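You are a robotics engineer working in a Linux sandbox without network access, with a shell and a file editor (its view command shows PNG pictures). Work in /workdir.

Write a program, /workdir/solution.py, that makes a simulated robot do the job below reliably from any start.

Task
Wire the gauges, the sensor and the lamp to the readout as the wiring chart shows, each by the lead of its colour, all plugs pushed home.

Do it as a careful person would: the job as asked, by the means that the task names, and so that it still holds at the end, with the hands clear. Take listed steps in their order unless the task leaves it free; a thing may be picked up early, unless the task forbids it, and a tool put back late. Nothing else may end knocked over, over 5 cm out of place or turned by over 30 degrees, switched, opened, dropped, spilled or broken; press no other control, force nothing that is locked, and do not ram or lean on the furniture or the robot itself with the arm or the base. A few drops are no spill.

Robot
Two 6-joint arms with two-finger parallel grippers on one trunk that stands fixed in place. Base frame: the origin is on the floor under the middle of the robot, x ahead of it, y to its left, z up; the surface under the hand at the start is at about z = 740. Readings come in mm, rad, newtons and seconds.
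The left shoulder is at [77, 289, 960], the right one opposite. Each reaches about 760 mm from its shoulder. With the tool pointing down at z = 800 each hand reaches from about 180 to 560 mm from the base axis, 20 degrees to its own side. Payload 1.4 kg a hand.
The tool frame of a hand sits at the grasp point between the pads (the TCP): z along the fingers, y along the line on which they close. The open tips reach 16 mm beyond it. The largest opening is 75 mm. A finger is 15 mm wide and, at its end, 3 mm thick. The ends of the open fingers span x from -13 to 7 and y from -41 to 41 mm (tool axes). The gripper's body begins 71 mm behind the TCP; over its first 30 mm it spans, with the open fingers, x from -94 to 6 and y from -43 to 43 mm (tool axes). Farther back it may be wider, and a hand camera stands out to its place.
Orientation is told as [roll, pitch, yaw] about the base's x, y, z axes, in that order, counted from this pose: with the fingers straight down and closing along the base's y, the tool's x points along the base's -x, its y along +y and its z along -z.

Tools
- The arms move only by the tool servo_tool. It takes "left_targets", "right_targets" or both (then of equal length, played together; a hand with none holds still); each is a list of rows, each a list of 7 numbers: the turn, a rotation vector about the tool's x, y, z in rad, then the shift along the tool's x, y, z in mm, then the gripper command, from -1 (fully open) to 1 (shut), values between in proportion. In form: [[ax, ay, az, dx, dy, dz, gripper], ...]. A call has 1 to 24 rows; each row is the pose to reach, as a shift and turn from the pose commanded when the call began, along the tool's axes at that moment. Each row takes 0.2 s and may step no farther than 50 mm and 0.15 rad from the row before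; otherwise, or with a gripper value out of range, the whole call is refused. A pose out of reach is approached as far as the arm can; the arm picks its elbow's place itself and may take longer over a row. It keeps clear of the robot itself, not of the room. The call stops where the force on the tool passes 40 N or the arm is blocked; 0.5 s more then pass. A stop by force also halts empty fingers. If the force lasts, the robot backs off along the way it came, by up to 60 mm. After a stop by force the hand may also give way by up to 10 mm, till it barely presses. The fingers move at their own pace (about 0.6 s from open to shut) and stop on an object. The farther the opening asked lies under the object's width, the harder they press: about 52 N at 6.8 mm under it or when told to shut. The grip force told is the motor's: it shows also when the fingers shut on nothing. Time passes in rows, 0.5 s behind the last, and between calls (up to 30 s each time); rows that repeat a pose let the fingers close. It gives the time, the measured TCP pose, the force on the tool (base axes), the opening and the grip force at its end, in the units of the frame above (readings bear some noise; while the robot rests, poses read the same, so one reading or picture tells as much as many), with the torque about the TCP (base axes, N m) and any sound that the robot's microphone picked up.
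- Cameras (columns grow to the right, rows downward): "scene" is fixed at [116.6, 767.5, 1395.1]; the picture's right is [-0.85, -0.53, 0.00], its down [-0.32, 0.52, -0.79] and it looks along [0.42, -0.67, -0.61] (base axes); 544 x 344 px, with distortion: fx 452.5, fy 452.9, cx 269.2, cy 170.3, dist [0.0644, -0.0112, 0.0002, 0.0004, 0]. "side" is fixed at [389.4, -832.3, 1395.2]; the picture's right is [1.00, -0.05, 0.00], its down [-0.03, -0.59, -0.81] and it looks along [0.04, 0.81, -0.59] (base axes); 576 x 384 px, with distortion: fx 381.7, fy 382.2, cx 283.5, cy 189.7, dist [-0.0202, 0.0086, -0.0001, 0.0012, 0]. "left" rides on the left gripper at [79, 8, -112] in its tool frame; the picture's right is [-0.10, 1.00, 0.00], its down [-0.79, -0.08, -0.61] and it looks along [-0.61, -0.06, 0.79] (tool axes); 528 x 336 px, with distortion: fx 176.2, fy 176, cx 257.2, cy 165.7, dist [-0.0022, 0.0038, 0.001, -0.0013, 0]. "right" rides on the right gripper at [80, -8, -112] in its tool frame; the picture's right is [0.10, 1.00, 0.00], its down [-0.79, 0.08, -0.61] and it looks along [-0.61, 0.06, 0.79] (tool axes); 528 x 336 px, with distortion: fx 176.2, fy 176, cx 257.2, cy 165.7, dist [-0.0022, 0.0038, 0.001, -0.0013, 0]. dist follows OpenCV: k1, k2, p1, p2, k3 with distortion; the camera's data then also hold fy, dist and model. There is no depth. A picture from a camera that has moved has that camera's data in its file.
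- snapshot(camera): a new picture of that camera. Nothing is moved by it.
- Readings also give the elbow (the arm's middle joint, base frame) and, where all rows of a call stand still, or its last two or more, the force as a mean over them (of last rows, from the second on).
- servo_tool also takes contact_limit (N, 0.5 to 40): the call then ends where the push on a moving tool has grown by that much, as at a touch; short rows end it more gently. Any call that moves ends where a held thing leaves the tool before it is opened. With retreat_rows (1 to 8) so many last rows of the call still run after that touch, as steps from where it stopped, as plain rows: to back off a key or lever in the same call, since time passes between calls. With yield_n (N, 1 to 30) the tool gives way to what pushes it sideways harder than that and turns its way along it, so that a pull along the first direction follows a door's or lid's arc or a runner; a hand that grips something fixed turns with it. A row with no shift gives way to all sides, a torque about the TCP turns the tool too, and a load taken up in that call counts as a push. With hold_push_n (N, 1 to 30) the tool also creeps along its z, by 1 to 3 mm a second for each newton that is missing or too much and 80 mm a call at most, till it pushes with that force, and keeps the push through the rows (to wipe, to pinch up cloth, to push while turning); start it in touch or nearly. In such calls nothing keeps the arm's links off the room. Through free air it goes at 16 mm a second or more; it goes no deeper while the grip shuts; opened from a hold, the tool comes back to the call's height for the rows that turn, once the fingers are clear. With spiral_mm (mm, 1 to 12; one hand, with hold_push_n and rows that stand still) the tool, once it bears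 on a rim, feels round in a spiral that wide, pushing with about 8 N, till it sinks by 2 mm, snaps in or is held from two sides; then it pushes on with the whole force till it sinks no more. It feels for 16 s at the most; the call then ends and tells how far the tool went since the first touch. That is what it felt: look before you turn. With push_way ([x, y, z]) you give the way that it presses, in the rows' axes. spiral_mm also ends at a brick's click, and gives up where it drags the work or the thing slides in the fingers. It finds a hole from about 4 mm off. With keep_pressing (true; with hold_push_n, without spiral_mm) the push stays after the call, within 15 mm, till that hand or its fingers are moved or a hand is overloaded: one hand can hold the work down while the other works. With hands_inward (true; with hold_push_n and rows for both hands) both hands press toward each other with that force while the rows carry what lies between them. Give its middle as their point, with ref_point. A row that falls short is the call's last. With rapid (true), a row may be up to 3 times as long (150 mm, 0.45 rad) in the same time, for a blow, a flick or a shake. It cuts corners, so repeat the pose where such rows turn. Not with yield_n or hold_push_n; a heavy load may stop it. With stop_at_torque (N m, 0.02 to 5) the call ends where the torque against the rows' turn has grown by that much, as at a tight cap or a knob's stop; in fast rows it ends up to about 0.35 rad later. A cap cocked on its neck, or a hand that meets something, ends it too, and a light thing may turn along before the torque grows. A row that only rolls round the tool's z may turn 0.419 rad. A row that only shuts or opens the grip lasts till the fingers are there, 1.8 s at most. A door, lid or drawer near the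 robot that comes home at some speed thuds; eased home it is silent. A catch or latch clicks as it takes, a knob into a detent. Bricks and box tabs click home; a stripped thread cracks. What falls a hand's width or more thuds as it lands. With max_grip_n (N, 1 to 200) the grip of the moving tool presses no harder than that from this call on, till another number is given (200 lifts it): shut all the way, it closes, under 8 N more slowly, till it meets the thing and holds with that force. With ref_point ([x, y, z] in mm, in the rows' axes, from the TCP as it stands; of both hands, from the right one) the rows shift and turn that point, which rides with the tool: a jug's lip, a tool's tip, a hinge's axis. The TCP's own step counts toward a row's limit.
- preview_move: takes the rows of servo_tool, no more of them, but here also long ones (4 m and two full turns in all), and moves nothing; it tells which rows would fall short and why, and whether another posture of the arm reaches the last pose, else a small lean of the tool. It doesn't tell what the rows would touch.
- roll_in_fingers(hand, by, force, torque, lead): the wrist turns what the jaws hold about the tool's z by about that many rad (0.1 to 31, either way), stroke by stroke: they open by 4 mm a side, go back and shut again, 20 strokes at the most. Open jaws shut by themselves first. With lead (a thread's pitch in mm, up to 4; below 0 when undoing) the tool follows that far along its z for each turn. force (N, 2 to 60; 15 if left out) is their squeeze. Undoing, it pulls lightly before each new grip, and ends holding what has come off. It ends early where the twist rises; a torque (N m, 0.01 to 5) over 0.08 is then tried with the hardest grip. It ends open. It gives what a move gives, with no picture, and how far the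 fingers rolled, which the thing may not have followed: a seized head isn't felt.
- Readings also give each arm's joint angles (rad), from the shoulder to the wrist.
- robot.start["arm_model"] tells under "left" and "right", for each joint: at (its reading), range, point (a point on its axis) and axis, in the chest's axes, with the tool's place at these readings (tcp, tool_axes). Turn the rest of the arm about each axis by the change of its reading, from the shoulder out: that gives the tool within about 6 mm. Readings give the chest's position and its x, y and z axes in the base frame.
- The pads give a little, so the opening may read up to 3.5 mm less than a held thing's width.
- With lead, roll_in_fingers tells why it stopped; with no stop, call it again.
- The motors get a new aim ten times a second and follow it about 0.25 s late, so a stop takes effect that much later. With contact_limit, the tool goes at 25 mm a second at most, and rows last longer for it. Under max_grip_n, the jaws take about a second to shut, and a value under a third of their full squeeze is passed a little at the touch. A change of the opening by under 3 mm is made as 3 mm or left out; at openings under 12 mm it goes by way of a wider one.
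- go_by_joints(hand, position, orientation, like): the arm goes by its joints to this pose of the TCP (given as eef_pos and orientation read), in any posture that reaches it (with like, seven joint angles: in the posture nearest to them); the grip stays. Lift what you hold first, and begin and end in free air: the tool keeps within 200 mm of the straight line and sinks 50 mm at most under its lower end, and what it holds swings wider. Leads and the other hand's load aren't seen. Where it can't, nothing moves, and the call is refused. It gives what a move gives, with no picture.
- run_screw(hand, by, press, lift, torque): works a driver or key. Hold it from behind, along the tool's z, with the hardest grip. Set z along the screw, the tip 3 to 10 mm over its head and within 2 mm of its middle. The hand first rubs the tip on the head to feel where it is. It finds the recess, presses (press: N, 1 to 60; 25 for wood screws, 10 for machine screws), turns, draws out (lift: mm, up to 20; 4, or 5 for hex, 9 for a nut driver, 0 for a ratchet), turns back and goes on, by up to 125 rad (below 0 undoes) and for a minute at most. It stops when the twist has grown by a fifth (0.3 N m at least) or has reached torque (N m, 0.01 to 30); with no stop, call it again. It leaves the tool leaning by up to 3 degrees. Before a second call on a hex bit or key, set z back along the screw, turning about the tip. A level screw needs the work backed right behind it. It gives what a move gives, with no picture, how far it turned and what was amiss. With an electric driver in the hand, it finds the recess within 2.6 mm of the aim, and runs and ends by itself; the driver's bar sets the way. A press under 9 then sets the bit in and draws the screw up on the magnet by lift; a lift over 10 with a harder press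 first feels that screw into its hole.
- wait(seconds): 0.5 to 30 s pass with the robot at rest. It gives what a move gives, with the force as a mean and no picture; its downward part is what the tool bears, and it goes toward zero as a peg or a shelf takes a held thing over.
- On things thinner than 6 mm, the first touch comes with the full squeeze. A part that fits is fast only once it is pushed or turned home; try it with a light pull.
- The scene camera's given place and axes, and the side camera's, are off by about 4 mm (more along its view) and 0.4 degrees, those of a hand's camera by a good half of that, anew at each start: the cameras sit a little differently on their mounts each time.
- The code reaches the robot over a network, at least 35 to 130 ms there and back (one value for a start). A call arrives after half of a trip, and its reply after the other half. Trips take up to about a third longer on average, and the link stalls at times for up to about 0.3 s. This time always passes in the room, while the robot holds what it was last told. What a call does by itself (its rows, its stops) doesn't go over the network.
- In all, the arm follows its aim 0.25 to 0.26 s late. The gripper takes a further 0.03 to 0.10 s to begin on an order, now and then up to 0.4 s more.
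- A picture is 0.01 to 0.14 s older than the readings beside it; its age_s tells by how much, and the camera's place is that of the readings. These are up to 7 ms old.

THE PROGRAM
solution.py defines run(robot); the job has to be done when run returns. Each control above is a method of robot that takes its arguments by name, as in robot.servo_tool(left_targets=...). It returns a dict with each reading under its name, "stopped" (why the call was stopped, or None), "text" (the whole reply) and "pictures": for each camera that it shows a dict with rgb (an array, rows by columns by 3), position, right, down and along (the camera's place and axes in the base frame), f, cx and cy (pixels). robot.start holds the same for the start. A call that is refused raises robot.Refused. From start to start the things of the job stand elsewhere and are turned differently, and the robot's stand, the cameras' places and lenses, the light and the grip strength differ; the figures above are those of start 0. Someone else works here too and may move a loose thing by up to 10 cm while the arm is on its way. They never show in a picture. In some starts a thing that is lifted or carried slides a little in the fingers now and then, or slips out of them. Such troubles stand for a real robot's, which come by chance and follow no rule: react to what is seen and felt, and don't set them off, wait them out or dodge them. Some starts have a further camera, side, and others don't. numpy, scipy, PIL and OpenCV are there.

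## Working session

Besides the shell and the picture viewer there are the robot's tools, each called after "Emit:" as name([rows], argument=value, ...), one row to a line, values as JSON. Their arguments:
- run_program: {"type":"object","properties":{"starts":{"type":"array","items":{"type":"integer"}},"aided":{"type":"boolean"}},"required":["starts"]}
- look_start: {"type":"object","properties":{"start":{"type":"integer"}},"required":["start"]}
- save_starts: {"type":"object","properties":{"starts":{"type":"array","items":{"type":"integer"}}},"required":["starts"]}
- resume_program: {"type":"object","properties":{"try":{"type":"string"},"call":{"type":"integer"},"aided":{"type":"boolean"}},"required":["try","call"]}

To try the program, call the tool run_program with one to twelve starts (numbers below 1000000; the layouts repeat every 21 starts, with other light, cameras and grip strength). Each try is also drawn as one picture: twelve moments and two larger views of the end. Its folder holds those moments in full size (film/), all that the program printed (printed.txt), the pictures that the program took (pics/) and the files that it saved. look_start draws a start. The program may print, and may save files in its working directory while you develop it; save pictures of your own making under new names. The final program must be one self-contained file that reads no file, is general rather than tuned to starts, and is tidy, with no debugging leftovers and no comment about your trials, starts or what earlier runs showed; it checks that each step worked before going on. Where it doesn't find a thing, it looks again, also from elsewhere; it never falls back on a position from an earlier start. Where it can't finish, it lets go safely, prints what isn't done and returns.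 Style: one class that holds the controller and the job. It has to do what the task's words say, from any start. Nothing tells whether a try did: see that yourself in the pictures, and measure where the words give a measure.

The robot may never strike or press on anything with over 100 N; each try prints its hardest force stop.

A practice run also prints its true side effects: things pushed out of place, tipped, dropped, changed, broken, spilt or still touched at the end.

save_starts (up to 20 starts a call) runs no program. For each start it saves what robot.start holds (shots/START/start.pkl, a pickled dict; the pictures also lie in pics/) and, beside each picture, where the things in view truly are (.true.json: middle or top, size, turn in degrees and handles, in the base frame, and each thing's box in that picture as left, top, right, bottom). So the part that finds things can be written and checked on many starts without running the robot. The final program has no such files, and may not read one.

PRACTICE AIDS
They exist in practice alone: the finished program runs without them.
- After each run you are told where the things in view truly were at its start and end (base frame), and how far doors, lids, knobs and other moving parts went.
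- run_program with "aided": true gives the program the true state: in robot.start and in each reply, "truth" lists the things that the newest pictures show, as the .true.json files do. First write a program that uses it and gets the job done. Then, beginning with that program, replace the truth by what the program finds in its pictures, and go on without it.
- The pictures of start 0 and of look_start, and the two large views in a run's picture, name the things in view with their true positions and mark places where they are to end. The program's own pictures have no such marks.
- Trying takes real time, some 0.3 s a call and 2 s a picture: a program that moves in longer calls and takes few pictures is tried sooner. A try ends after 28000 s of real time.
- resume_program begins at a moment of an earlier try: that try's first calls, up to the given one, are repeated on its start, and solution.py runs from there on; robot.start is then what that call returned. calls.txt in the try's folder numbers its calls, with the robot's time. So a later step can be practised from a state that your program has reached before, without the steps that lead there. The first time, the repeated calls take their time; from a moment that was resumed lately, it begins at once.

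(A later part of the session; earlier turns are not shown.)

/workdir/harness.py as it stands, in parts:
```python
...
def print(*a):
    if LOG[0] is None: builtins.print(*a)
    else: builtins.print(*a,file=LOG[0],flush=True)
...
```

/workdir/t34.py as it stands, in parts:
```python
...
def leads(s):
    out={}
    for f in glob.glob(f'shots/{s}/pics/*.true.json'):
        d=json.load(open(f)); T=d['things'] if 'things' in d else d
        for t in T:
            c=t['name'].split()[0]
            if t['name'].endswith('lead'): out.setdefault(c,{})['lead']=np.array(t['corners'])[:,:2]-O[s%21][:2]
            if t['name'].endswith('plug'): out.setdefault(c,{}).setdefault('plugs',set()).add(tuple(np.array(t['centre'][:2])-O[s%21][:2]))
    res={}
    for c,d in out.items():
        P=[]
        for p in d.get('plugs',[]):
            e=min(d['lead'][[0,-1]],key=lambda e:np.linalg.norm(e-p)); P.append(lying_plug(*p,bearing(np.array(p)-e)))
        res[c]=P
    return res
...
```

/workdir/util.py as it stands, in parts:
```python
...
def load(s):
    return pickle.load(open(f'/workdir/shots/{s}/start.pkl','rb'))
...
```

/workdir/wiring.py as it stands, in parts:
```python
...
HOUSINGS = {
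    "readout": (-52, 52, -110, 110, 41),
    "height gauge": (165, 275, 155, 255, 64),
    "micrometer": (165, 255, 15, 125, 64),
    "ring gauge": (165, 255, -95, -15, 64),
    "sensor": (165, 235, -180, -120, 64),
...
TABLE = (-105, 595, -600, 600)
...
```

```bash
cd /workdir && cat src/10_vision.py; cat harness.py
```

```text
# ---------------------------------------------------------------- vision

@dataclass
class View:
    """A picture with its camera; `blocked` marks where the robot hides the scene."""

    rgb: np.ndarray
    frame: np.ndarray
    focal: np.ndarray
    centre: np.ndarray
    lens: np.ndarray
    blocked: np.ndarray

    @classmethod
    def of(cls, picture):
        rotation = nearest_rotation(np.array([picture[k] for k in ("right", "down", "along")]).T)
        return cls(picture["rgb"].astype(np.float32), pose(rotation, picture["position"]),
                   np.array([picture["f"], picture.get("fy", picture["f"])]),
                   np.array([picture["cx"], picture["cy"]]),
                   np.array(picture.get("dist", np.zeros(5)), float),
                   np.zeros(picture["rgb"].shape[:2], np.float32))

    @property
    def eye(self):
        return self.frame[:3, 3]

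    def moved(self, correction):
        return replace(self, frame=correction @ self.frame)

    def project(self, points):
        local = (np.asarray(points, float) - self.eye) @ self.frame[:3, :3]
        depth = np.maximum(local[..., 2], 1.0)
        x, y = local[..., 0] / depth, local[..., 1] / depth
        k1, k2, p1, p2, k3 = self.lens
        r = np.minimum(x * x + y * y, 3.5)
        gain = 1 + r * (k1 + r * (k2 + r * k3))
        return self.centre + self.focal * np.stack(
            [x * gain + 2 * p1 * x * y + p2 * (r + 2 * x * x),
             y * gain + 2 * p2 * x * y + p1 * (r + 2 * y * y)], -1)

    def rays(self, pixels):
        normal = (np.asarray(pixels, float).reshape(-1, 1, 2) - self.centre) / self.focal
        normal = cv2.undistortPoints(normal, np.eye(3), self.lens).reshape(-1, 2)
        return unit(np.c_[normal, np.ones(len(normal))] @ self.frame[:3, :3].T)

    def sees(self, pixels):
        return sample(self.blocked, pixels, outside=1.0) < 0.01

    def cover(self, points):
        """Mark the picture where the hull of these points is."""
        pixels = np.clip(self.project(points), -9999, 9999).round().astype(np.int32)
        cv2.fillConvexPoly(self.blocked, cv2.convexHull(pixels), 1)

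    def block(self, spheres):
        """Mark the picture where these spheres are."""
        around = np.linspace(0, 2 * np.pi, 12, endpoint=False)[:, None]
        for *middle, radius in spheres:
            way = middle - self.eye
            distance = np.linalg.norm(way)
            if way @ self.frame[:3, 2] >= 1.2 * radius:
                a = unit(np.cross(way, self.frame[:3, 1]))
                rim = np.cos(around) * a + np.sin(around) * np.cross(way / distance, a)
                self.cover(middle + rim * radius / np.sqrt(1 - (radius / distance) ** 2))


def sample(image, pixels, outside=None, method=cv2.INTER_LINEAR):
    """The image's values at pixels of any shape; beyond its border `outside`, or the border's."""
    shape = pixels.shape[:-1]
    flat = np.clip(pixels, -9999, 9999).reshape(-1, 2).astype(np.float32)
    count = len(flat)
    flat = np.vstack([flat, np.zeros((1024 - count % 1024, 2), np.float32)]).reshape(-1, 1024, 2)
    border = cv2.BORDER_REPLICATE if outside is None else cv2.BORDER_CONSTANT
    values = cv2.remap(image, flat, None, method, borderMode=border, borderValue=outside or 0)
    return values.reshape((-1,) + image.shape[2:])[:count].reshape(shape + image.shape[2:])


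def ramp(values, low, high):
    return np.clip((values - low) / (high - low), 0, 1)


def likeness(rgb, colour):
    """For each pixel, from 0 to 1, how much it has this colour."""
    hue, saturation, value = np.moveaxis(cv2.cvtColor(rgb / 255, cv2.COLOR_RGB2HSV), -1, 0)
    if colour == "black":
        around = cv2.morphologyEx(cv2.blur(value, (3, 3)), cv2.MORPH_CLOSE, np.ones((41, 41)))
        value = value / (around + 0.02)
        return ramp(value, 0.7, 0.3) * ramp(saturation * value, 0.2, 0.1)
    off = np.abs((hue - HUES[colour] + 180) % 360 - 180)
    width = 25 if colour in ("blue", "green") else 12
    return ramp(off, width + 2, width - 4) * ramp(saturation, 0.22, 0.52) * ramp(value, 0.08, 0.16)


def image_normals(view, points, ways):
    pixels = view.project(points)
    along = unit(view.project(points + 0.5 * ways) - pixels)
    return pixels, along, np.stack([-along[..., 1], along[..., 0]], -1)


def find_edges(view, points, ways, reach):
    """Search across each projected edge for the picture's; gives pixels, normals, strength."""
    pixels, along, normal = image_normals(view, points, ways)
    steps = np.arange(-reach - 1, reach + 1.01, 0.25)
    grid = (pixels[:, None, None] + normal[:, None, None] * steps[:, None, None]
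            + along[:, None, None] * np.array([-1.0, 0, 1])[:, None])
    profile = sample(view.rgb, grid, method=cv2.INTER_CUBIC).mean(2)
    change = np.linalg.norm(profile[:, 6:] - profile[:, :-6], axis=2)
    peak = change.argmax(1)
    inner = np.clip(peak, 1, change.shape[1] - 2)
    a, b, c = (change[np.arange(len(peak)), inner + k] for k in (-1, 0, 1))
    offset = steps[inner + 3] + 0.125 * (a - c) / np.minimum(a - 2 * b + c, -1e-6)
    found = pixels + normal * offset[:, None]
    clear = view.sees(found + 2 * normal) & view.sees(found - 2 * normal)
    return found, normal, np.where((peak == inner) & clear, b, 0)


def edge_evidence(view, points, ways, weights, frames, blur):
    """For each of the frames, how well the picture's edges back the edges carried by it."""
    image = cv2.GaussianBlur(view.rgb, (0, 0), blur)
    across = blur * image_normals(view, points, ways)[2]
    pixels = view.project(points @ frames[:, :3, :3].swapaxes(1, 2) + frames[:, None, :3, 3])
    change = np.linalg.norm(sample(image, pixels + across) - sample(image, pixels - across), axis=2)
    return ((np.minimum(change, 35) - 12) * view.sees(pixels)) @ weights


def fit_step(view, frame, points, found, normals, weights, scale, prior):
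    """One robust step that moves `frame` (in its own axes) so that its points meet the picture's.

    The prior is the frame that was expected and the inverse of its covariance.
    """
    pixels = view.project(carry(frame, points))
    error = ((found - pixels) * normals).sum(1)
    slope = np.stack([((view.project(carry(frame, points + step)) - pixels) * normals).sum(1) * 10
                      for step in 0.1 * np.eye(3)], 1)
    jacobian = np.c_[slope, np.cross(points, slope)]
    weights = weights / (1 + (error / scale) ** 2) ** 2
    expected, information = prior
    total = jacobian.T @ (jacobian * weights[:, None]) + information
    pull = jacobian.T @ (weights * error) + information @ twist_of(inverse(frame) @ expected)
    return frame @ screw(np.linalg.solve(total, pull)), error, total


def spread(millimetres, degrees):
    """The covariance of a pose with these standard deviations."""
    return np.diag(sizes(millimetres, degrees) ** 2)


def bench_edges(view):
    """The edges of the housings and of the display that this view can see, and their weights.

    Edges that crowd together in the picture are easily mistaken and count for little.
    """
    low, high = box_limits(HOUSINGS.values())
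    parts = [box_outline((a + b) / 2, (b - a) / 2, HOUSING_ROUNDING, view.eye, 4)
             for a, b in zip(low, high)]
    x0, x1, y0, y1 = DISPLAY
    top = HOUSINGS["readout"][4]
    long = [(x, y, top) for x in (x0, x1) for y in np.linspace(y0 + 3, y1 - 3, 28)]
    short = [(x, y, top) for y in (y0, y1) for x in np.linspace(x0 + 3, x1 - 3, 7)]
    parts.append((np.array(long + short), np.repeat(np.eye(3)[[1, 0]], [56, 14], 0), np.ones(70)))
    points, ways, outer = (np.concatenate(part) for part in zip(*parts))
    keep = ~hidden(points, view.eye, low + 1.5, high - 1.5) & view.sees(view.project(points))
    keep &= ((points - view.eye) @ view.frame[:3, 2] > 25)
    keep &= ~hidden(points, view.eye, *box_limits(FITTINGS, HOUSINGS["lamp"][4]))
    points, ways, outer = points[keep], ways[keep], outer[keep]
    pixels, along, normal = image_normals(view, points, ways)
    offsets = pixels - pixels[:, None]
    along, across = (np.abs(np.einsum("ijk,ik->ij", offsets, way)) for way in (along, normal))
    in_line = ((along < 4) & (across < 0.7)).sum(1)
    beside = ((along < 4) & (across < 4)).sum(1) > in_line
    weights = np.where(outer, 1.0, 0.3) * np.where(points[:, 2] < 3, 0.7, 1)
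    weights *= np.where(beside, 0.2, 1)
    keep = np.arange(len(points)) % np.maximum(in_line // 2, 1) == 0
    return points[keep], ways[keep], weights[keep]


def socket_frame(name):
    """At the socket's mouth, with z the way in."""
    return tool_pose(SOCKETS[name], 0, 90 if name in DEVICE_SOCKETS else 0)


def find_socket(view, name, reach):
    """The pixel of a socket's dark hole in its light ring, within `reach` pixels, or None."""
    frame = socket_frame(name)
    radius = 3.0 if name in WIDE_SOCKETS else 2.0
    around = np.linspace(0, 2 * np.pi, 12, endpoint=False)
    circle = np.c_[np.cos(around), np.sin(around), np.zeros(12)]
    hole, ring = (view.project(carry(frame, circle * r)) for r in (0.45 * radius, radius + 0.8))
    if (unit(frame[:3, 3] - view.eye) @ frame[:3, 2] < 0.3 or np.ptp(ring, axis=0).min() < 3.5
            or not view.sees(ring).all()):
        return None
    steps = np.linspace(-reach, reach, 41)
    moves = np.stack(np.meshgrid(steps, steps), -1).reshape(-1, 1, 2)
    grey = np.log(view.rgb.mean(2) + 10)
    inside, outside = (sample(grey, p + moves, method=cv2.INTER_CUBIC) for p in (hole, ring))
    score = outside.mean(1) - inside.mean(1)
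    best = score.argmax()
    even = (outside[best] - inside[best].mean()).min() > 0.3 * score[best]
    if score[best] < 0.12 or not even or np.abs(moves[best]).max() > 0.93 * reach:
        return None
    return view.project(frame[:3, 3]) + moves[best, 0]


def fit_bench(view, pivot, doubt, frame):
    """Fit the bench, first taken to have its pivot at `frame`, to the picture.

    Gives that frame, its covariance and the weight of the edges that back it.
    """
    prior = (shift(pivot), np.linalg.inv(doubt))
    points, ways, weights = bench_edges(view.moved(shift(pivot) @ inverse(frame)))
    if len(points) < 10:
        return frame, doubt, 0
    for reach in (4, 3, 3, 2.5, 2, 1.5, 1.5, 1.5):
        now = view.moved(shift(pivot) @ inverse(frame))
        found, normals, strength = find_edges(now, points, ways, reach)
        if reach in (4, 2):
            zoom = {name: max(1, 0.8 * view.focal[0] / np.linalg.norm(spot - now.eye))
                    for name, spot in SOCKETS.items()}
            holes = {name: find_socket(now, name, reach * zoom[name]) for name in SOCKETS}
            holes = {name: pixel for name, pixel in holes.items() if pixel is not None}
        spots = np.reshape([SOCKETS[name] for name in holes], (-1, 3)).repeat(2, 0)
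        pixels = np.reshape(list(holes.values()), (-1, 2)).repeat(2, 0)
        across = np.reshape([np.eye(2) / zoom[name] for name in holes], (-1, 2))
        trust = np.r_[weights * ramp(strength, 8, 30), np.full(len(spots), 6.0)]
        frame, error, total = fit_step(
            view, frame, np.vstack([points, spots]) - pivot, np.vstack([found, pixels]),
            np.vstack([normals, across]), 2 * trust, reach / 2, prior)
    return frame, np.linalg.inv(total), trust @ np.exp(-(error / 0.7) ** 2)


def register(view, pivot, doubt):
    """Correct a view's pose by the bench that it shows.

    The view may be off by a shift and a turn about the pivot, of the covariance `doubt`.
    Gives the correction, its covariance and the weight of the edges that back it.
    """
    points, ways, weights = bench_edges(view)
    if len(points) < 10:
        return np.eye(4), doubt, 0
    root, dice = np.linalg.cholesky(doubt), np.random.default_rng(0)
    best, start = (-np.inf, None), np.zeros(6)
    for _ in range(REGISTER_TRIES):
        frame, covariance, backing = fit_bench(view, pivot, doubt, shift(pivot) @ screw(root @ start))
        strain = np.linalg.solve(root, twist_of(shift(-pivot) @ frame))
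        if backing - 0.5 * strain @ strain > best[0]:
            best = (backing - 0.5 * strain @ strain, (shift(pivot) @ inverse(frame), covariance, backing))
        start = np.zeros(6)
        for width, blur in ((1.3, 3.0), (0.5, 2.0), (0.2, 1.2)):
            draws = start + width * dice.standard_normal((500, 6))
            twists = draws @ root.T
            frames = np.tile(shift(pivot), (len(draws), 1, 1))
            frames[:, :3, :3] = Rotation.from_rotvec(twists[:, 3:]).as_matrix()
            frames[:, :3, 3] += twists[:, :3]
            score = edge_evidence(view, points[::2], ways[::2], 2 * weights[::2],
                                  frames @ shift(-pivot), blur)
            start = draws[np.argmax(score - 4 * (draws ** 2).sum(1))]
    return best[1]


def locate_bench(views):
    """The bench frame in the base frame, from views given in the base frame."""
    marks = {"blue": "micrometer", "green": "ring gauge", "yellow": "sensor"}
    grid = np.stack(np.meshgrid(np.arange(200, 520, 5.0), np.arange(-260, 260, 5.0),
                                [TABLE_HEIGHT], indexing="ij"), -1).reshape(-1, 3)
    score = np.zeros(len(grid))
    for view in views:
        for colour, name in marks.items():
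            x0, x1, y0, y1, top = HOUSINGS[name]
            spots = [(x, y, z) for y in np.linspace(y0 + 6, y1 - 6, 4)
                     for x, z in ((x0, 8), (x0, 30), (x0 + 6, top), (x0 + 25, top), (x1 - 5, top))]
            image = cv2.GaussianBlur(likeness(view.rgb, colour), (0, 0), 1.5)
            score += sample(image, view.project(grid[:, None] + spots), outside=0.0).mean(1)
    rough = shift(grid[score.argmax()])
    steps = np.arange(-36, 37, 3.0)
    frames = np.array([shift(x, y, 0) @ turn([0, 0, np.radians(angle)])
                       for x in steps for y in steps for angle in range(-6, 7, 2)])
    score = np.zeros(len(frames))
    for view in views:
        view = view.moved(inverse(rough))
        points, ways, weights = bench_edges(view)
        if len(points):
            score += edge_evidence(view, points[::2], ways[::2], weights[::2], frames, 1.5)
    return rough @ frames[score.argmax()]


"""Development wrapper: logs, overlays, states for resuming."""
import inspect, re, pickle, os, glob, numpy as np, cv2, time
import wiring
from wiring import *
import builtins
LOG=[None]
def print(*a):
    if LOG[0] is None: builtins.print(*a)
    else: builtins.print(*a,file=LOG[0],flush=True)
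wiring.print=print
np.set_printoptions(precision=1,suppress=True,linewidth=220)
LAST={}
def tap(name):
    f=getattr(wiring,name)
    def g(*a,**k): LAST[name]=r=f(*a,**k); return r
    setattr(wiring,name,g)
for n in ('register','find_held','find_plugs','find_cable'): tap(n)
def overlay(view,k=2,extra=(),edges=True):
    im=cv2.resize((255*(view.rgb/255)**.75).astype(np.uint8),None,fx=k,fy=k,interpolation=cv2.INTER_CUBIC)
    def dots(P,c):
        for u in (view.project(P)+.5)*k-.5:
            if np.isfinite(u).all() and abs(u).max()<5000: cv2.circle(im,tuple(int(round(x*16)) for x in u),12,c,-1,cv2.LINE_AA,4)
    if edges:
        P=bench_edges(view)[0]
        if len(P): dots(P,(255,0,255))
        dots(np.array([p for p in SOCKETS.values() if (p-view.eye)@view.frame[:3,2]>20]).reshape(-1,3),(0,255,0))
    for plug in extra:
        dots(carry(plug,box_outline(np.zeros(3),PLUG_HALF,PLUG_ROUNDING,carry(inverse(plug),view.eye),3)[0]),(0,255,255)); dots(carry(plug,[(0,0,z) for z in (18,22,26,30)]),(255,255,0))
    return im
class Spy:
    def __init__(s,robot,job): s._r=robot; s._j=job; s.start=robot.start; s.Refused=robot.Refused; s.n=0; s.truth=None
    def __getattr__(s,name):
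        f=getattr(s._r,name)
        def call(**kw):
            r=f(**kw); s.n+=1; s.truth=r.get('truth')
            m=re.search(r'heard[^\n]*',r['text'])
            if m: print('   SOUND',s.n,m[0][:70])
            if r.get('stopped'): print('   STOP',s.n,r['stopped'])
            elif 'out of reach' in r['text']: print('   REACH',s.n)
            s._j.watch()
            return r
        return call
def lie(p): return '%s h%.0f'%(p[:2,3].round(),heading_of(p))
def hd(p): return '%s a%.0f'%(p[[0,2],3],pin_angle(p))
class Dev(Wiring):
    def __init__(s,robot,state=None):
        spy=Spy(robot,s); s.k=0; LOG[0]=open('log.txt','w')
        if state:
            s.__dict__.update(pickle.load(open(glob.glob(f'/workdir/runs/{state[0]}*/state_{state[1]}.pkl')[0],'rb'))); s.robot=spy; spy.n=s.calls
        else: super().__init__(spy); pickle.dump(robot.start,open('start.pkl','wb'))
    def mark(s,name):
        s.calls=s.robot.n
        if name.endswith('held') and os.path.exists(f'state_{name}.pkl'): name+=str(s.calls)
        print('MARK',name,'call',s.calls,'t',s.reading['t'],'look',s.k)
        d={k:v for k,v in s.__dict__.items() if k not in('robot','last','raw')}; d['reading']={k:v for k,v in s.reading.items() if k!='pictures'}
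        pickle.dump(d,open(f'state_{name}.pkl','wb'))
    def place(s,hand,picture):
        tool=s.where(hand); view=super().place(hand,picture); c,_,backing=LAST['register']; corr=difference(c@tool,tool)
        s.k+=1; s.last=view
        print(f'  look {s.k} {hand} call {s.robot.n} backing',round(backing),'corr',corr[:3],np.degrees(corr[3:]),s.versus(hand))
        v=replace(view,rgb=view.rgb.astype(np.uint8),blocked=view.blocked.astype(np.uint8))
        pickle.dump(dict(view=v,raw={k:x for k,x in picture.items() if k!='rgb'},reading={k:x for k,x in s.reading.items() if k!='pictures'},hand=hand,tool=s.where(hand),read=s.read(hand),held=s.held[hand],truth=s.truth(),colour=s.colour,mount=s.mounting[hand],width=s.width(hand),seated=dict(s.seated)),open(f'look_{s.k:03d}.pkl','wb'))
        return view
    def truth(s):
        if not s.robot.truth: return []
        O=pickle.load(open('/workdir/O.pkl','rb'))[int(os.getcwd().split('start')[-1].split('_')[0])%21]
        return [(t['name'],np.array(t['centre'])-(*O[:2],740),t['yaw'],t['tilt']) for t in s.robot.truth if t['name'].endswith('plug')]
    def versus(s,hand):
        T=s.truth()
        if not T or s.held[hand] is None: return ''
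        P=s.where(hand)@s.held[hand]; t=min(T,key=lambda t:np.linalg.norm(t[1]-P[:3,3]))
        mid=(PIN_LENGTH[t[0].split()[0]]-12)/2
        return 'T-e %s tilt %d/%.0f'%((carry(inverse(P),t[1])-(0,0,mid)).round(1),t[3],np.degrees(np.arccos(abs(P[2,2]))))
    def survey(s,hand,first):
        for _ in super().survey(hand,first):
            print('  survey',s.k,*['%.2f %s;'%(c,lie(p)) for c,p in LAST['find_plugs']]); yield
    def pick(s,hand,plug,way):
        print('  PICK',lie(plug),way); super().pick(hand,plug,way); print('  held',s.k,'w',s.width(hand),hd(s.held[hand]),s.versus(hand))
    def pinch(s,hand,plug,spot,way):
        print('  PINCH',lie(plug),'at',lie(spot),way); super().pinch(hand,plug,spot,way); print('  held',s.k,'w',s.width(hand))
    def plan_rest(s,hand):
        t=super().plan_rest(hand); print('  REST',lie(t@s.held[hand])); return t
    def check_held(s,hand,*a):
        r=super().check_held(hand,*a); print('  check',s.k,'clear %.1f w'%LAST['find_held'][1],s.width(hand),hd(LAST['find_held'][0]),s.versus(hand)); return r
    def plan_socket(s,hand,name):
        s.mark(f'{name}_held'); f=super().plan_socket(hand,name); print('  socket',name,'heading %.0f'%heading_of(f),'lean %.0f'%np.degrees(np.arccos(min(1,f[:3,2]@socket_frame(name)[:3,2])))); return f
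    def grip(s,hand,opening,*a):
        super().grip(hand,opening,*a)
        if opening==0: print('  grip w',s.width(hand))
    def watch(s):
        T=s.truth(); W=s.__dict__.setdefault('watched',{})
        for name,c in s.seated.items():
            fr=socket_frame(name); C=[t for t in T if t[0].startswith(c)]
            if not C: continue
            t=min(C,key=lambda t:np.linalg.norm(t[1]-carry(fr,(0,0,-16))))
            p=np.r_[carry(inverse(fr),t[1])+(0,0,16-(PIN_LENGTH[c]-12)/2),t[3]/3]
            if np.linalg.norm(p[:3])>60: continue
            if name not in W or np.abs(W[name]-p).max()>1.2:
                W[name]=p; print('  WATCH',s.robot.n,name,p[:3].round(),t[3],[f.function for f in inspect.stack(0)[3:9] if f.filename.endswith('wiring.py')])
    def line_up(s,hand,socket):
        r=super().line_up(hand,socket); print('  lined',r,hd(s.held[hand]),s.versus(hand)); return r
    def approach(s,hand,socket):
        s.via=None; super().approach(hand,socket)
        if s.target in READOUT_SOCKETS: print('  via %.0f'%(s.via[0,3]-s.where(hand)[0,3]))
    def bring(s,hand,goal):
        s.via=goal; super().bring(hand,goal)
    def insert(s,hand):
        super().insert(hand); s.mark(f'{s.target}_done')
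    def seat(s,hand,socket):
        s.heard.discard('snap'); r=super().seat(hand,socket); s.heard.discard('snap'); return r
    def let_go(s,hand,opening):
        if opening==RELEASE_OPENING and getattr(s,'target',None): s.seated[s.target]=s.colour; s.watch()
        super().let_go(hand,opening)
    def press(s,hand,socket,spot,force,*a):
        r=super().press(hand,socket,spot,force,*a)
        T=[t for t in s.truth() if t[0].startswith(s.colour)]; tr=''
        if T:
            t=min(T,key=lambda t:np.linalg.norm(t[1]-socket[:3,3])); tr='true %s %d'%((carry(inverse(socket),t[1])+(0,0,16+PIN_LENGTH[s.colour]-(PIN_LENGTH[s.colour]-12)/2)).round(),t[3])
        if abs(force)>4 or 'snap' in s.heard: print('  press',force,s.pin_place(hand,socket).round(1),'F',(s.reading[hand+'_ft_force']@socket[:3,:3]).round(),'snap' in s.reading['text'],tr)
        return r
def pivoted(held,angle):
    P=np.array([-5,0,2.5]); return shift(P)@turn([0,np.radians(angle-pin_angle(held)),0])@shift(-P)@held
def getlook(run,k):
    d=pickle.load(open(glob.glob(f'/workdir/runs/{run}*/look_{k:03d}.pkl')[0],'rb')); v=d['view']; d['view']=replace(v,rgb=v.rgb.astype(np.float32),blocked=v.blocked.astype(np.float32))
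    for c in hand_hulls(d['width']): d['view'].cover(carry(d['tool'],c))
    return d
```

View /workdir/start0/pics/000_side.png

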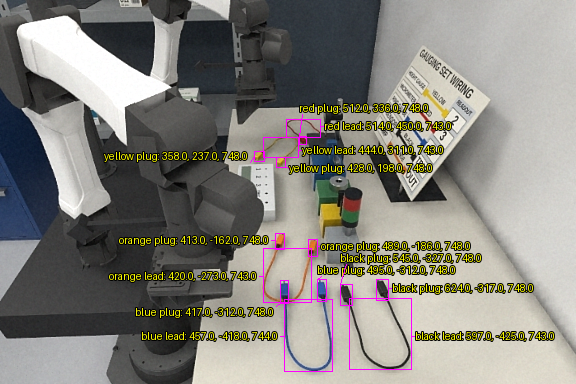

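```bash
cd /workdir && ls; ls runs | tail -20; ls shots | head -50; ls runs/031_start9 | head -30; ls runs/031_start9/film; nproc; free -g
```

```text
Cs.pkl
O.pkl
__pycache__
ba.py
build.sh
cam.py
dev.py
fitrig.py
handfit.py
harness.py
heldset.pkl
kin.py
lg.py
lg.sh
lg2.py
maps.py
o1.txt
o2.txt
pics
replay.py
rig.pkl
runs
sheet.py
shots
show.py
solution.py
src
src_025
src_027
src_029
src_030
start0
t1.py
t10.py
t11.py
t12.py
t13.py
t14.py
t15.py
t16.py
t17.py
t18.py
t19.py
t2.py
t20.py
t21.py
t22.py
t23.py
t24.py
t3.py
t30.py
t31.py
t32.py
t33.py
t34.py
t35.py
t36.py
t37.py
t38.py
t39.py
t4.py
t40.py
t41.py
t42.py
t43.py
t44.py
t45.py
t46.py
t47.py
t48.py
t49.py
t5.py
t50.py
t51.py
t6.py
t7.out
t7.py
t8.py
t9.py
util.py
v
wiring.py
019_start0
020_start0
021_start0
022_start0
023_start0
024_start0
025_start0
025_start2
026_start0
026_start12
027_start0
027_start21
028_start0
028_start12
029_start12
029_start2
030_start0
030_start2
031_start1
031_start9
0
1
10
11
12
13
14
15
16
17
18
19
2
20
21
22
23
24
25
26
27
28
29
3
30
31
32
33
34
35
36
37
38
39
4
5
6
7
8
9
calls.txt
film
film.png
log.txt
look_001.pkl
look_002.pkl
look_003.pkl
look_004.pkl
look_005.pkl
look_006.pkl
look_007.pkl
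look_008.pkl
look_009.pkl
look_010.pkl
look_011.pkl
look_012.pkl
look_013.pkl
look_014.pkl
look_015.pkl
look_016.pkl
look_017.pkl
look_018.pkl
look_019.pkl
look_020.pkl
look_021.pkl
look_022.pkl
look_023.pkl
look_024.pkl
look_025.pkl
look_026.pkl
00_0s.png
01_50s.png
02_116s.png
03_184s.png
04_283s.png
05_432s.png
06_666s.png
07_824s.png
08_1020s.png
09_1253s.png
10_1624s.png
11_1903s.png
2
               total        used        free      shared  buff/cache   available
Mem:               3           0           2           0           0           3
Swap:              0           0           0
```

```bash
cd /workdir && ls shots/0 shots/0/pics; python -c "
import json
d=json.load(open('shots/1/pics/000_side.true.json'))
print(type(d)); 
for t in (d if isinstance(d,list) else d['things']): print(t)
" | cut -c1-330; cat t21.py; cat t48.py | head -40
```

```text
shots/0:
pics
start.pkl

shots/0/pics:
000_left.json
000_left.png
000_left.true.json
000_right.json
000_right.png
000_right.true.json
000_scene.json
000_scene.png
000_scene.true.json
000_side.json
000_side.png
000_side.true.json
<class 'dict'>
{'name': 'yellow lead', 'centre': [360.0, 188.0, 743.0], 'corners': [[294.0, 128.0, 748.0], [369.0, 99.0, 748.0], [400.0, 238.0, 742.0], [354.0, 247.0, 742.0]], 'top_z': 748.0, 'box': [324, 114, 364, 138]}
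{'name': 'yellow plug', 'centre': [359.0, 74.0, 748.0], 'size': [16.0, 16.0, 58.0], 'yaw': 66.0, 'tilt': 90, 'foot_top_z': [740.0, 756.0], 'box': [322, 136, 336, 144]}
{'name': 'yellow plug', 'centre': [284.0, 103.0, 748.0], 'size': [16.0, 16.0, 58.0], 'yaw': 84.0, 'tilt': 90, 'foot_top_z': [740.0, 756.0], 'box': [310, 123, 324, 130]}
{'name': 'red lead', 'centre': [526.0, 358.0, 743.0], 'corners': [[485.0, 401.0, 742.0], [505.0, 272.0, 748.0], [583.0, 290.0, 748.0], [548.0, 409.0, 742.0]], 'top_z': 748.0, 'box': [393, 107, 422, 134]}
{'name': 'red plug', 'centre': [589.0, 263.0, 748.0], 'size': [16.0, 16.0, 58.0], 'yaw': 98.0, 'tilt': 90, 'foot_top_z': [740.0, 756.0], 'box': [410, 134, 416, 145]}
{'name': 'red plug', 'centre': [511.0, 245.0, 748.0], 'size': [16.0, 16.0, 58.0], 'yaw': 118.0, 'tilt': 90, 'foot_top_z': [740.0, 756.0], 'box': [387, 127, 395, 138]}
{'name': 'blue lead', 'centre': [372.0, -532.0, 743.0], 'corners': [[339.0, -581.0, 742.0], [388.0, -592.0, 742.0], [427.0, -462.0, 748.0], [348.0, -446.0, 748.0]], 'top_z': 748.0, 'box': [185, 240, 239, 289]}
{'name': 'blue plug', 'centre': [432.0, -436.0, 748.0], 'size': [16.0, 16.0, 58.0], 'yaw': 85.0, 'tilt': 90, 'foot_top_z': [740.0, 756.0], 'box': [238, 248, 255, 262]}
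{'name': 'blue plug', 'centre': [354.0, -420.0, 748.0], 'size': [16.0, 16.0, 58.0], 'yaw': 83.0, 'tilt': 90, 'foot_top_z': [740.0, 756.0], 'box': [222, 229, 239, 242]}
{'name': 'black lead', 'centre': [734.0, -473.0, 743.0], 'corners': [[679.0, -404.0, 748.0], [715.0, -528.0, 742.0], [776.0, -511.0, 742.0], [757.0, -387.0, 748.0]], 'top_z': 748.0, 'box': [307, 301, 357, 367]}
{'name': 'black plug', 'centre': [752.0, -363.0, 748.0], 'size': [16.0, 16.0, 54.0], 'yaw': 100.0, 'tilt': 90, 'foot_top_z': [740.0, 756.0], 'box': [355, 297, 365, 317]}
{'name': 'black plug', 'centre': [674.0, -380.0, 748.0], 'size': [16.0, 16.0, 54.0], 'yaw': 94.0, 'tilt': 90, 'foot_top_z': [740.0, 756.0], 'box': [326, 284, 336, 303]}
{'name': 'orange lead', 'centre': [428.0, -373.0, 744.0], 'corners': [[365.0, -320.0, 748.0], [387.0, -418.0, 742.0], [487.0, -391.0, 742.0], [439.0, -291.0, 748.0]], 'top_z': 748.0, 'box': [238, 214, 282, 257]}
{'name': 'orange plug', 'centre': [430.0, -268.0, 748.0], 'size': [16.0, 16.0, 54.0], 'yaw': 153.0, 'tilt': 90, 'foot_top_z': [740.0, 756.0], 'box': [281, 207, 288, 223]}
{'name': 'orange plug', 'centre': [356.0, -297.0, 748.0], 'size': [16.0, 16.0, 54.0], 'yaw': 66.0, 'tilt': 90, 'foot_top_z': [740.0, 756.0], 'box': [255, 200, 264, 214]}
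import sys,pickle; from harness import *
O=pickle.load(open('O.pkl','rb'))
def job(s):
    st=pickle.load(open(f'shots/{s}/start.pkl','rb'))
    j=Wiring.__new__(Wiring); j.to_bench=shift(-O[s][0],-O[s][1],-740)
    chest=j.to_bench@pose(np.transpose(st["chest axes"]),st["chest position"])
    j.chain={h:Chain.of(st['arm_model'][h],chest) for h in HANDS}; j.fixes={h:[] for h in HANDS}; j.seated={}; return j
if __name__=='__main__':
  j=job(0); print(np.degrees(j.chain['left'].limits))
  plug=lying_plug(0,0,180); tool=j.grasp_pose(plug,-30,180); held=squared(inverse(tool)@plug@turn([0,0,np.pi])); print(held)
  for s in range(21):
    j=job(s); out=[]
    for c,dev,ch in WIRING:
        hand='left' if DEVICE_SOCKETS[dev][1]>0 else 'right'
        r={h:j.room(hand,[tool_pose(SOCKETS[ch],h)@shift(0,0,z)@inverse(held) for z in (-16,-75)],26) for h in range(-50,51,10)}
        ok=[h for h in r if r[h]>3]
        out.append(f"{ch}:{min(ok) if ok else '-'}..{max(ok) if ok else '-'}({max(r.values()):.0f})")
        j.seated[dev]=c; j.seated[ch]=c
    print(s,np.round(O[s][:2]),*out)
def restore(run,mark):
    j=Dev.__new__(Dev); j.__dict__.update(pickle.load(open(glob.glob(f'runs/{run}*/state_{mark}.pkl')[0],'rb'))); return j
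from t21 import *
plug=lying_plug(0,0,0)
for s in (0,2,3,6,9,12,16,18,19):
    j=job(s); out=[]
    for hand in HANDS:
      for c,dev,ch in WIRING[hand]:
        j.colour=c
        j.seated[dev]=c
        j.held={hand:squared(inverse(j.grasp_pose(plug,47,0))@plug)}
        f=j.plan_socket(hand,ch); g=j.pin_goal(hand,f,(0,0,-30))
        down = shift(0, 8 * SIDE[hand], 0) @ j.pin_goal(hand, f, (0, 0, 0))
        stroke = [shift(x, 0, z) @ down for x, z in ((-22, 20), (-22, 0), (24, 0), (24, 30))]
        rs=['%.0f'%min(99,j.room(hand,[p],16)) for p in [shift(25,0,0)@g]+stroke]
        out.append(f"{ch}:h{heading_of(f):.0f} {'/'.join(rs)} |")
        j.seated[ch]=c
    print(s,*out)
```

```bash
cd /workdir && cat > t52.py <<'E'
import json,glob,pickle,numpy as np,cv2
from wiring import *
O=pickle.load(open('O.pkl','rb'))
COL={'red':(0,0,255),'yellow':(0,200,220),'blue':(255,60,0),'black':(0,0,0),'orange':(0,130,255)}
def things(s):
    T={}
    for f in glob.glob(f'shots/{s}/pics/*.true.json'):
        d=json.load(open(f))
        for t in d['things']:
            T[(t['name'],tuple(t['centre']) if 'centre' in t else 0)]=t
    return list(T.values())
if __name__=='__main__':
  ims=[]
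  for s in range(21):
    k=0.3; im=np.full((int(720*k),int(1300*k),3),255,np.uint8)
    def P(x,y): return (int((650-y)*k),int((600-x)*k))
    cv2.rectangle(im,P(TABLE[0],TABLE[2]),P(TABLE[1],TABLE[3]),(200,200,200),1)
    for b in HOUSINGS.values(): cv2.rectangle(im,P(b[0],b[2]),P(b[1],b[3]),(120,120,120),-1)
    for t in things(s):
        c=t['name'].split()[0]
        if t['name'].endswith('plug'):
            p=np.array(t['centre'][:2])-O[s][:2]; cv2.circle(im,P(*p),3,COL[c],-1)
            a=np.radians(t['yaw']); d=29*np.array([np.cos(a),np.sin(a)]); cv2.line(im,P(*(p-d)),P(*(p+d)),COL[c],2)
        if t['name'].endswith('lead'):
            cv2.polylines(im,[np.array([P(*(np.array(q[:2])-O[s][:2])) for q in t['corners']])],True,COL[c],1)
    for sd in (1,-1):
        c=np.array([77,sd*289])-O[s][:2]; cv2.circle(im,P(*c),int(600*k),(0,180,0),1)
    cv2.putText(im,str(s),(5,20),0,.7,(0,0,0),2)
    ims.append(im)
  ims+= [np.zeros_like(im)]*3
  cv2.imwrite('v/a.png',np.vstack([np.hstack(ims[i:i+4]) for i in range(0,24,4)]))
E
python t52.py
```

```text
(no output)
```

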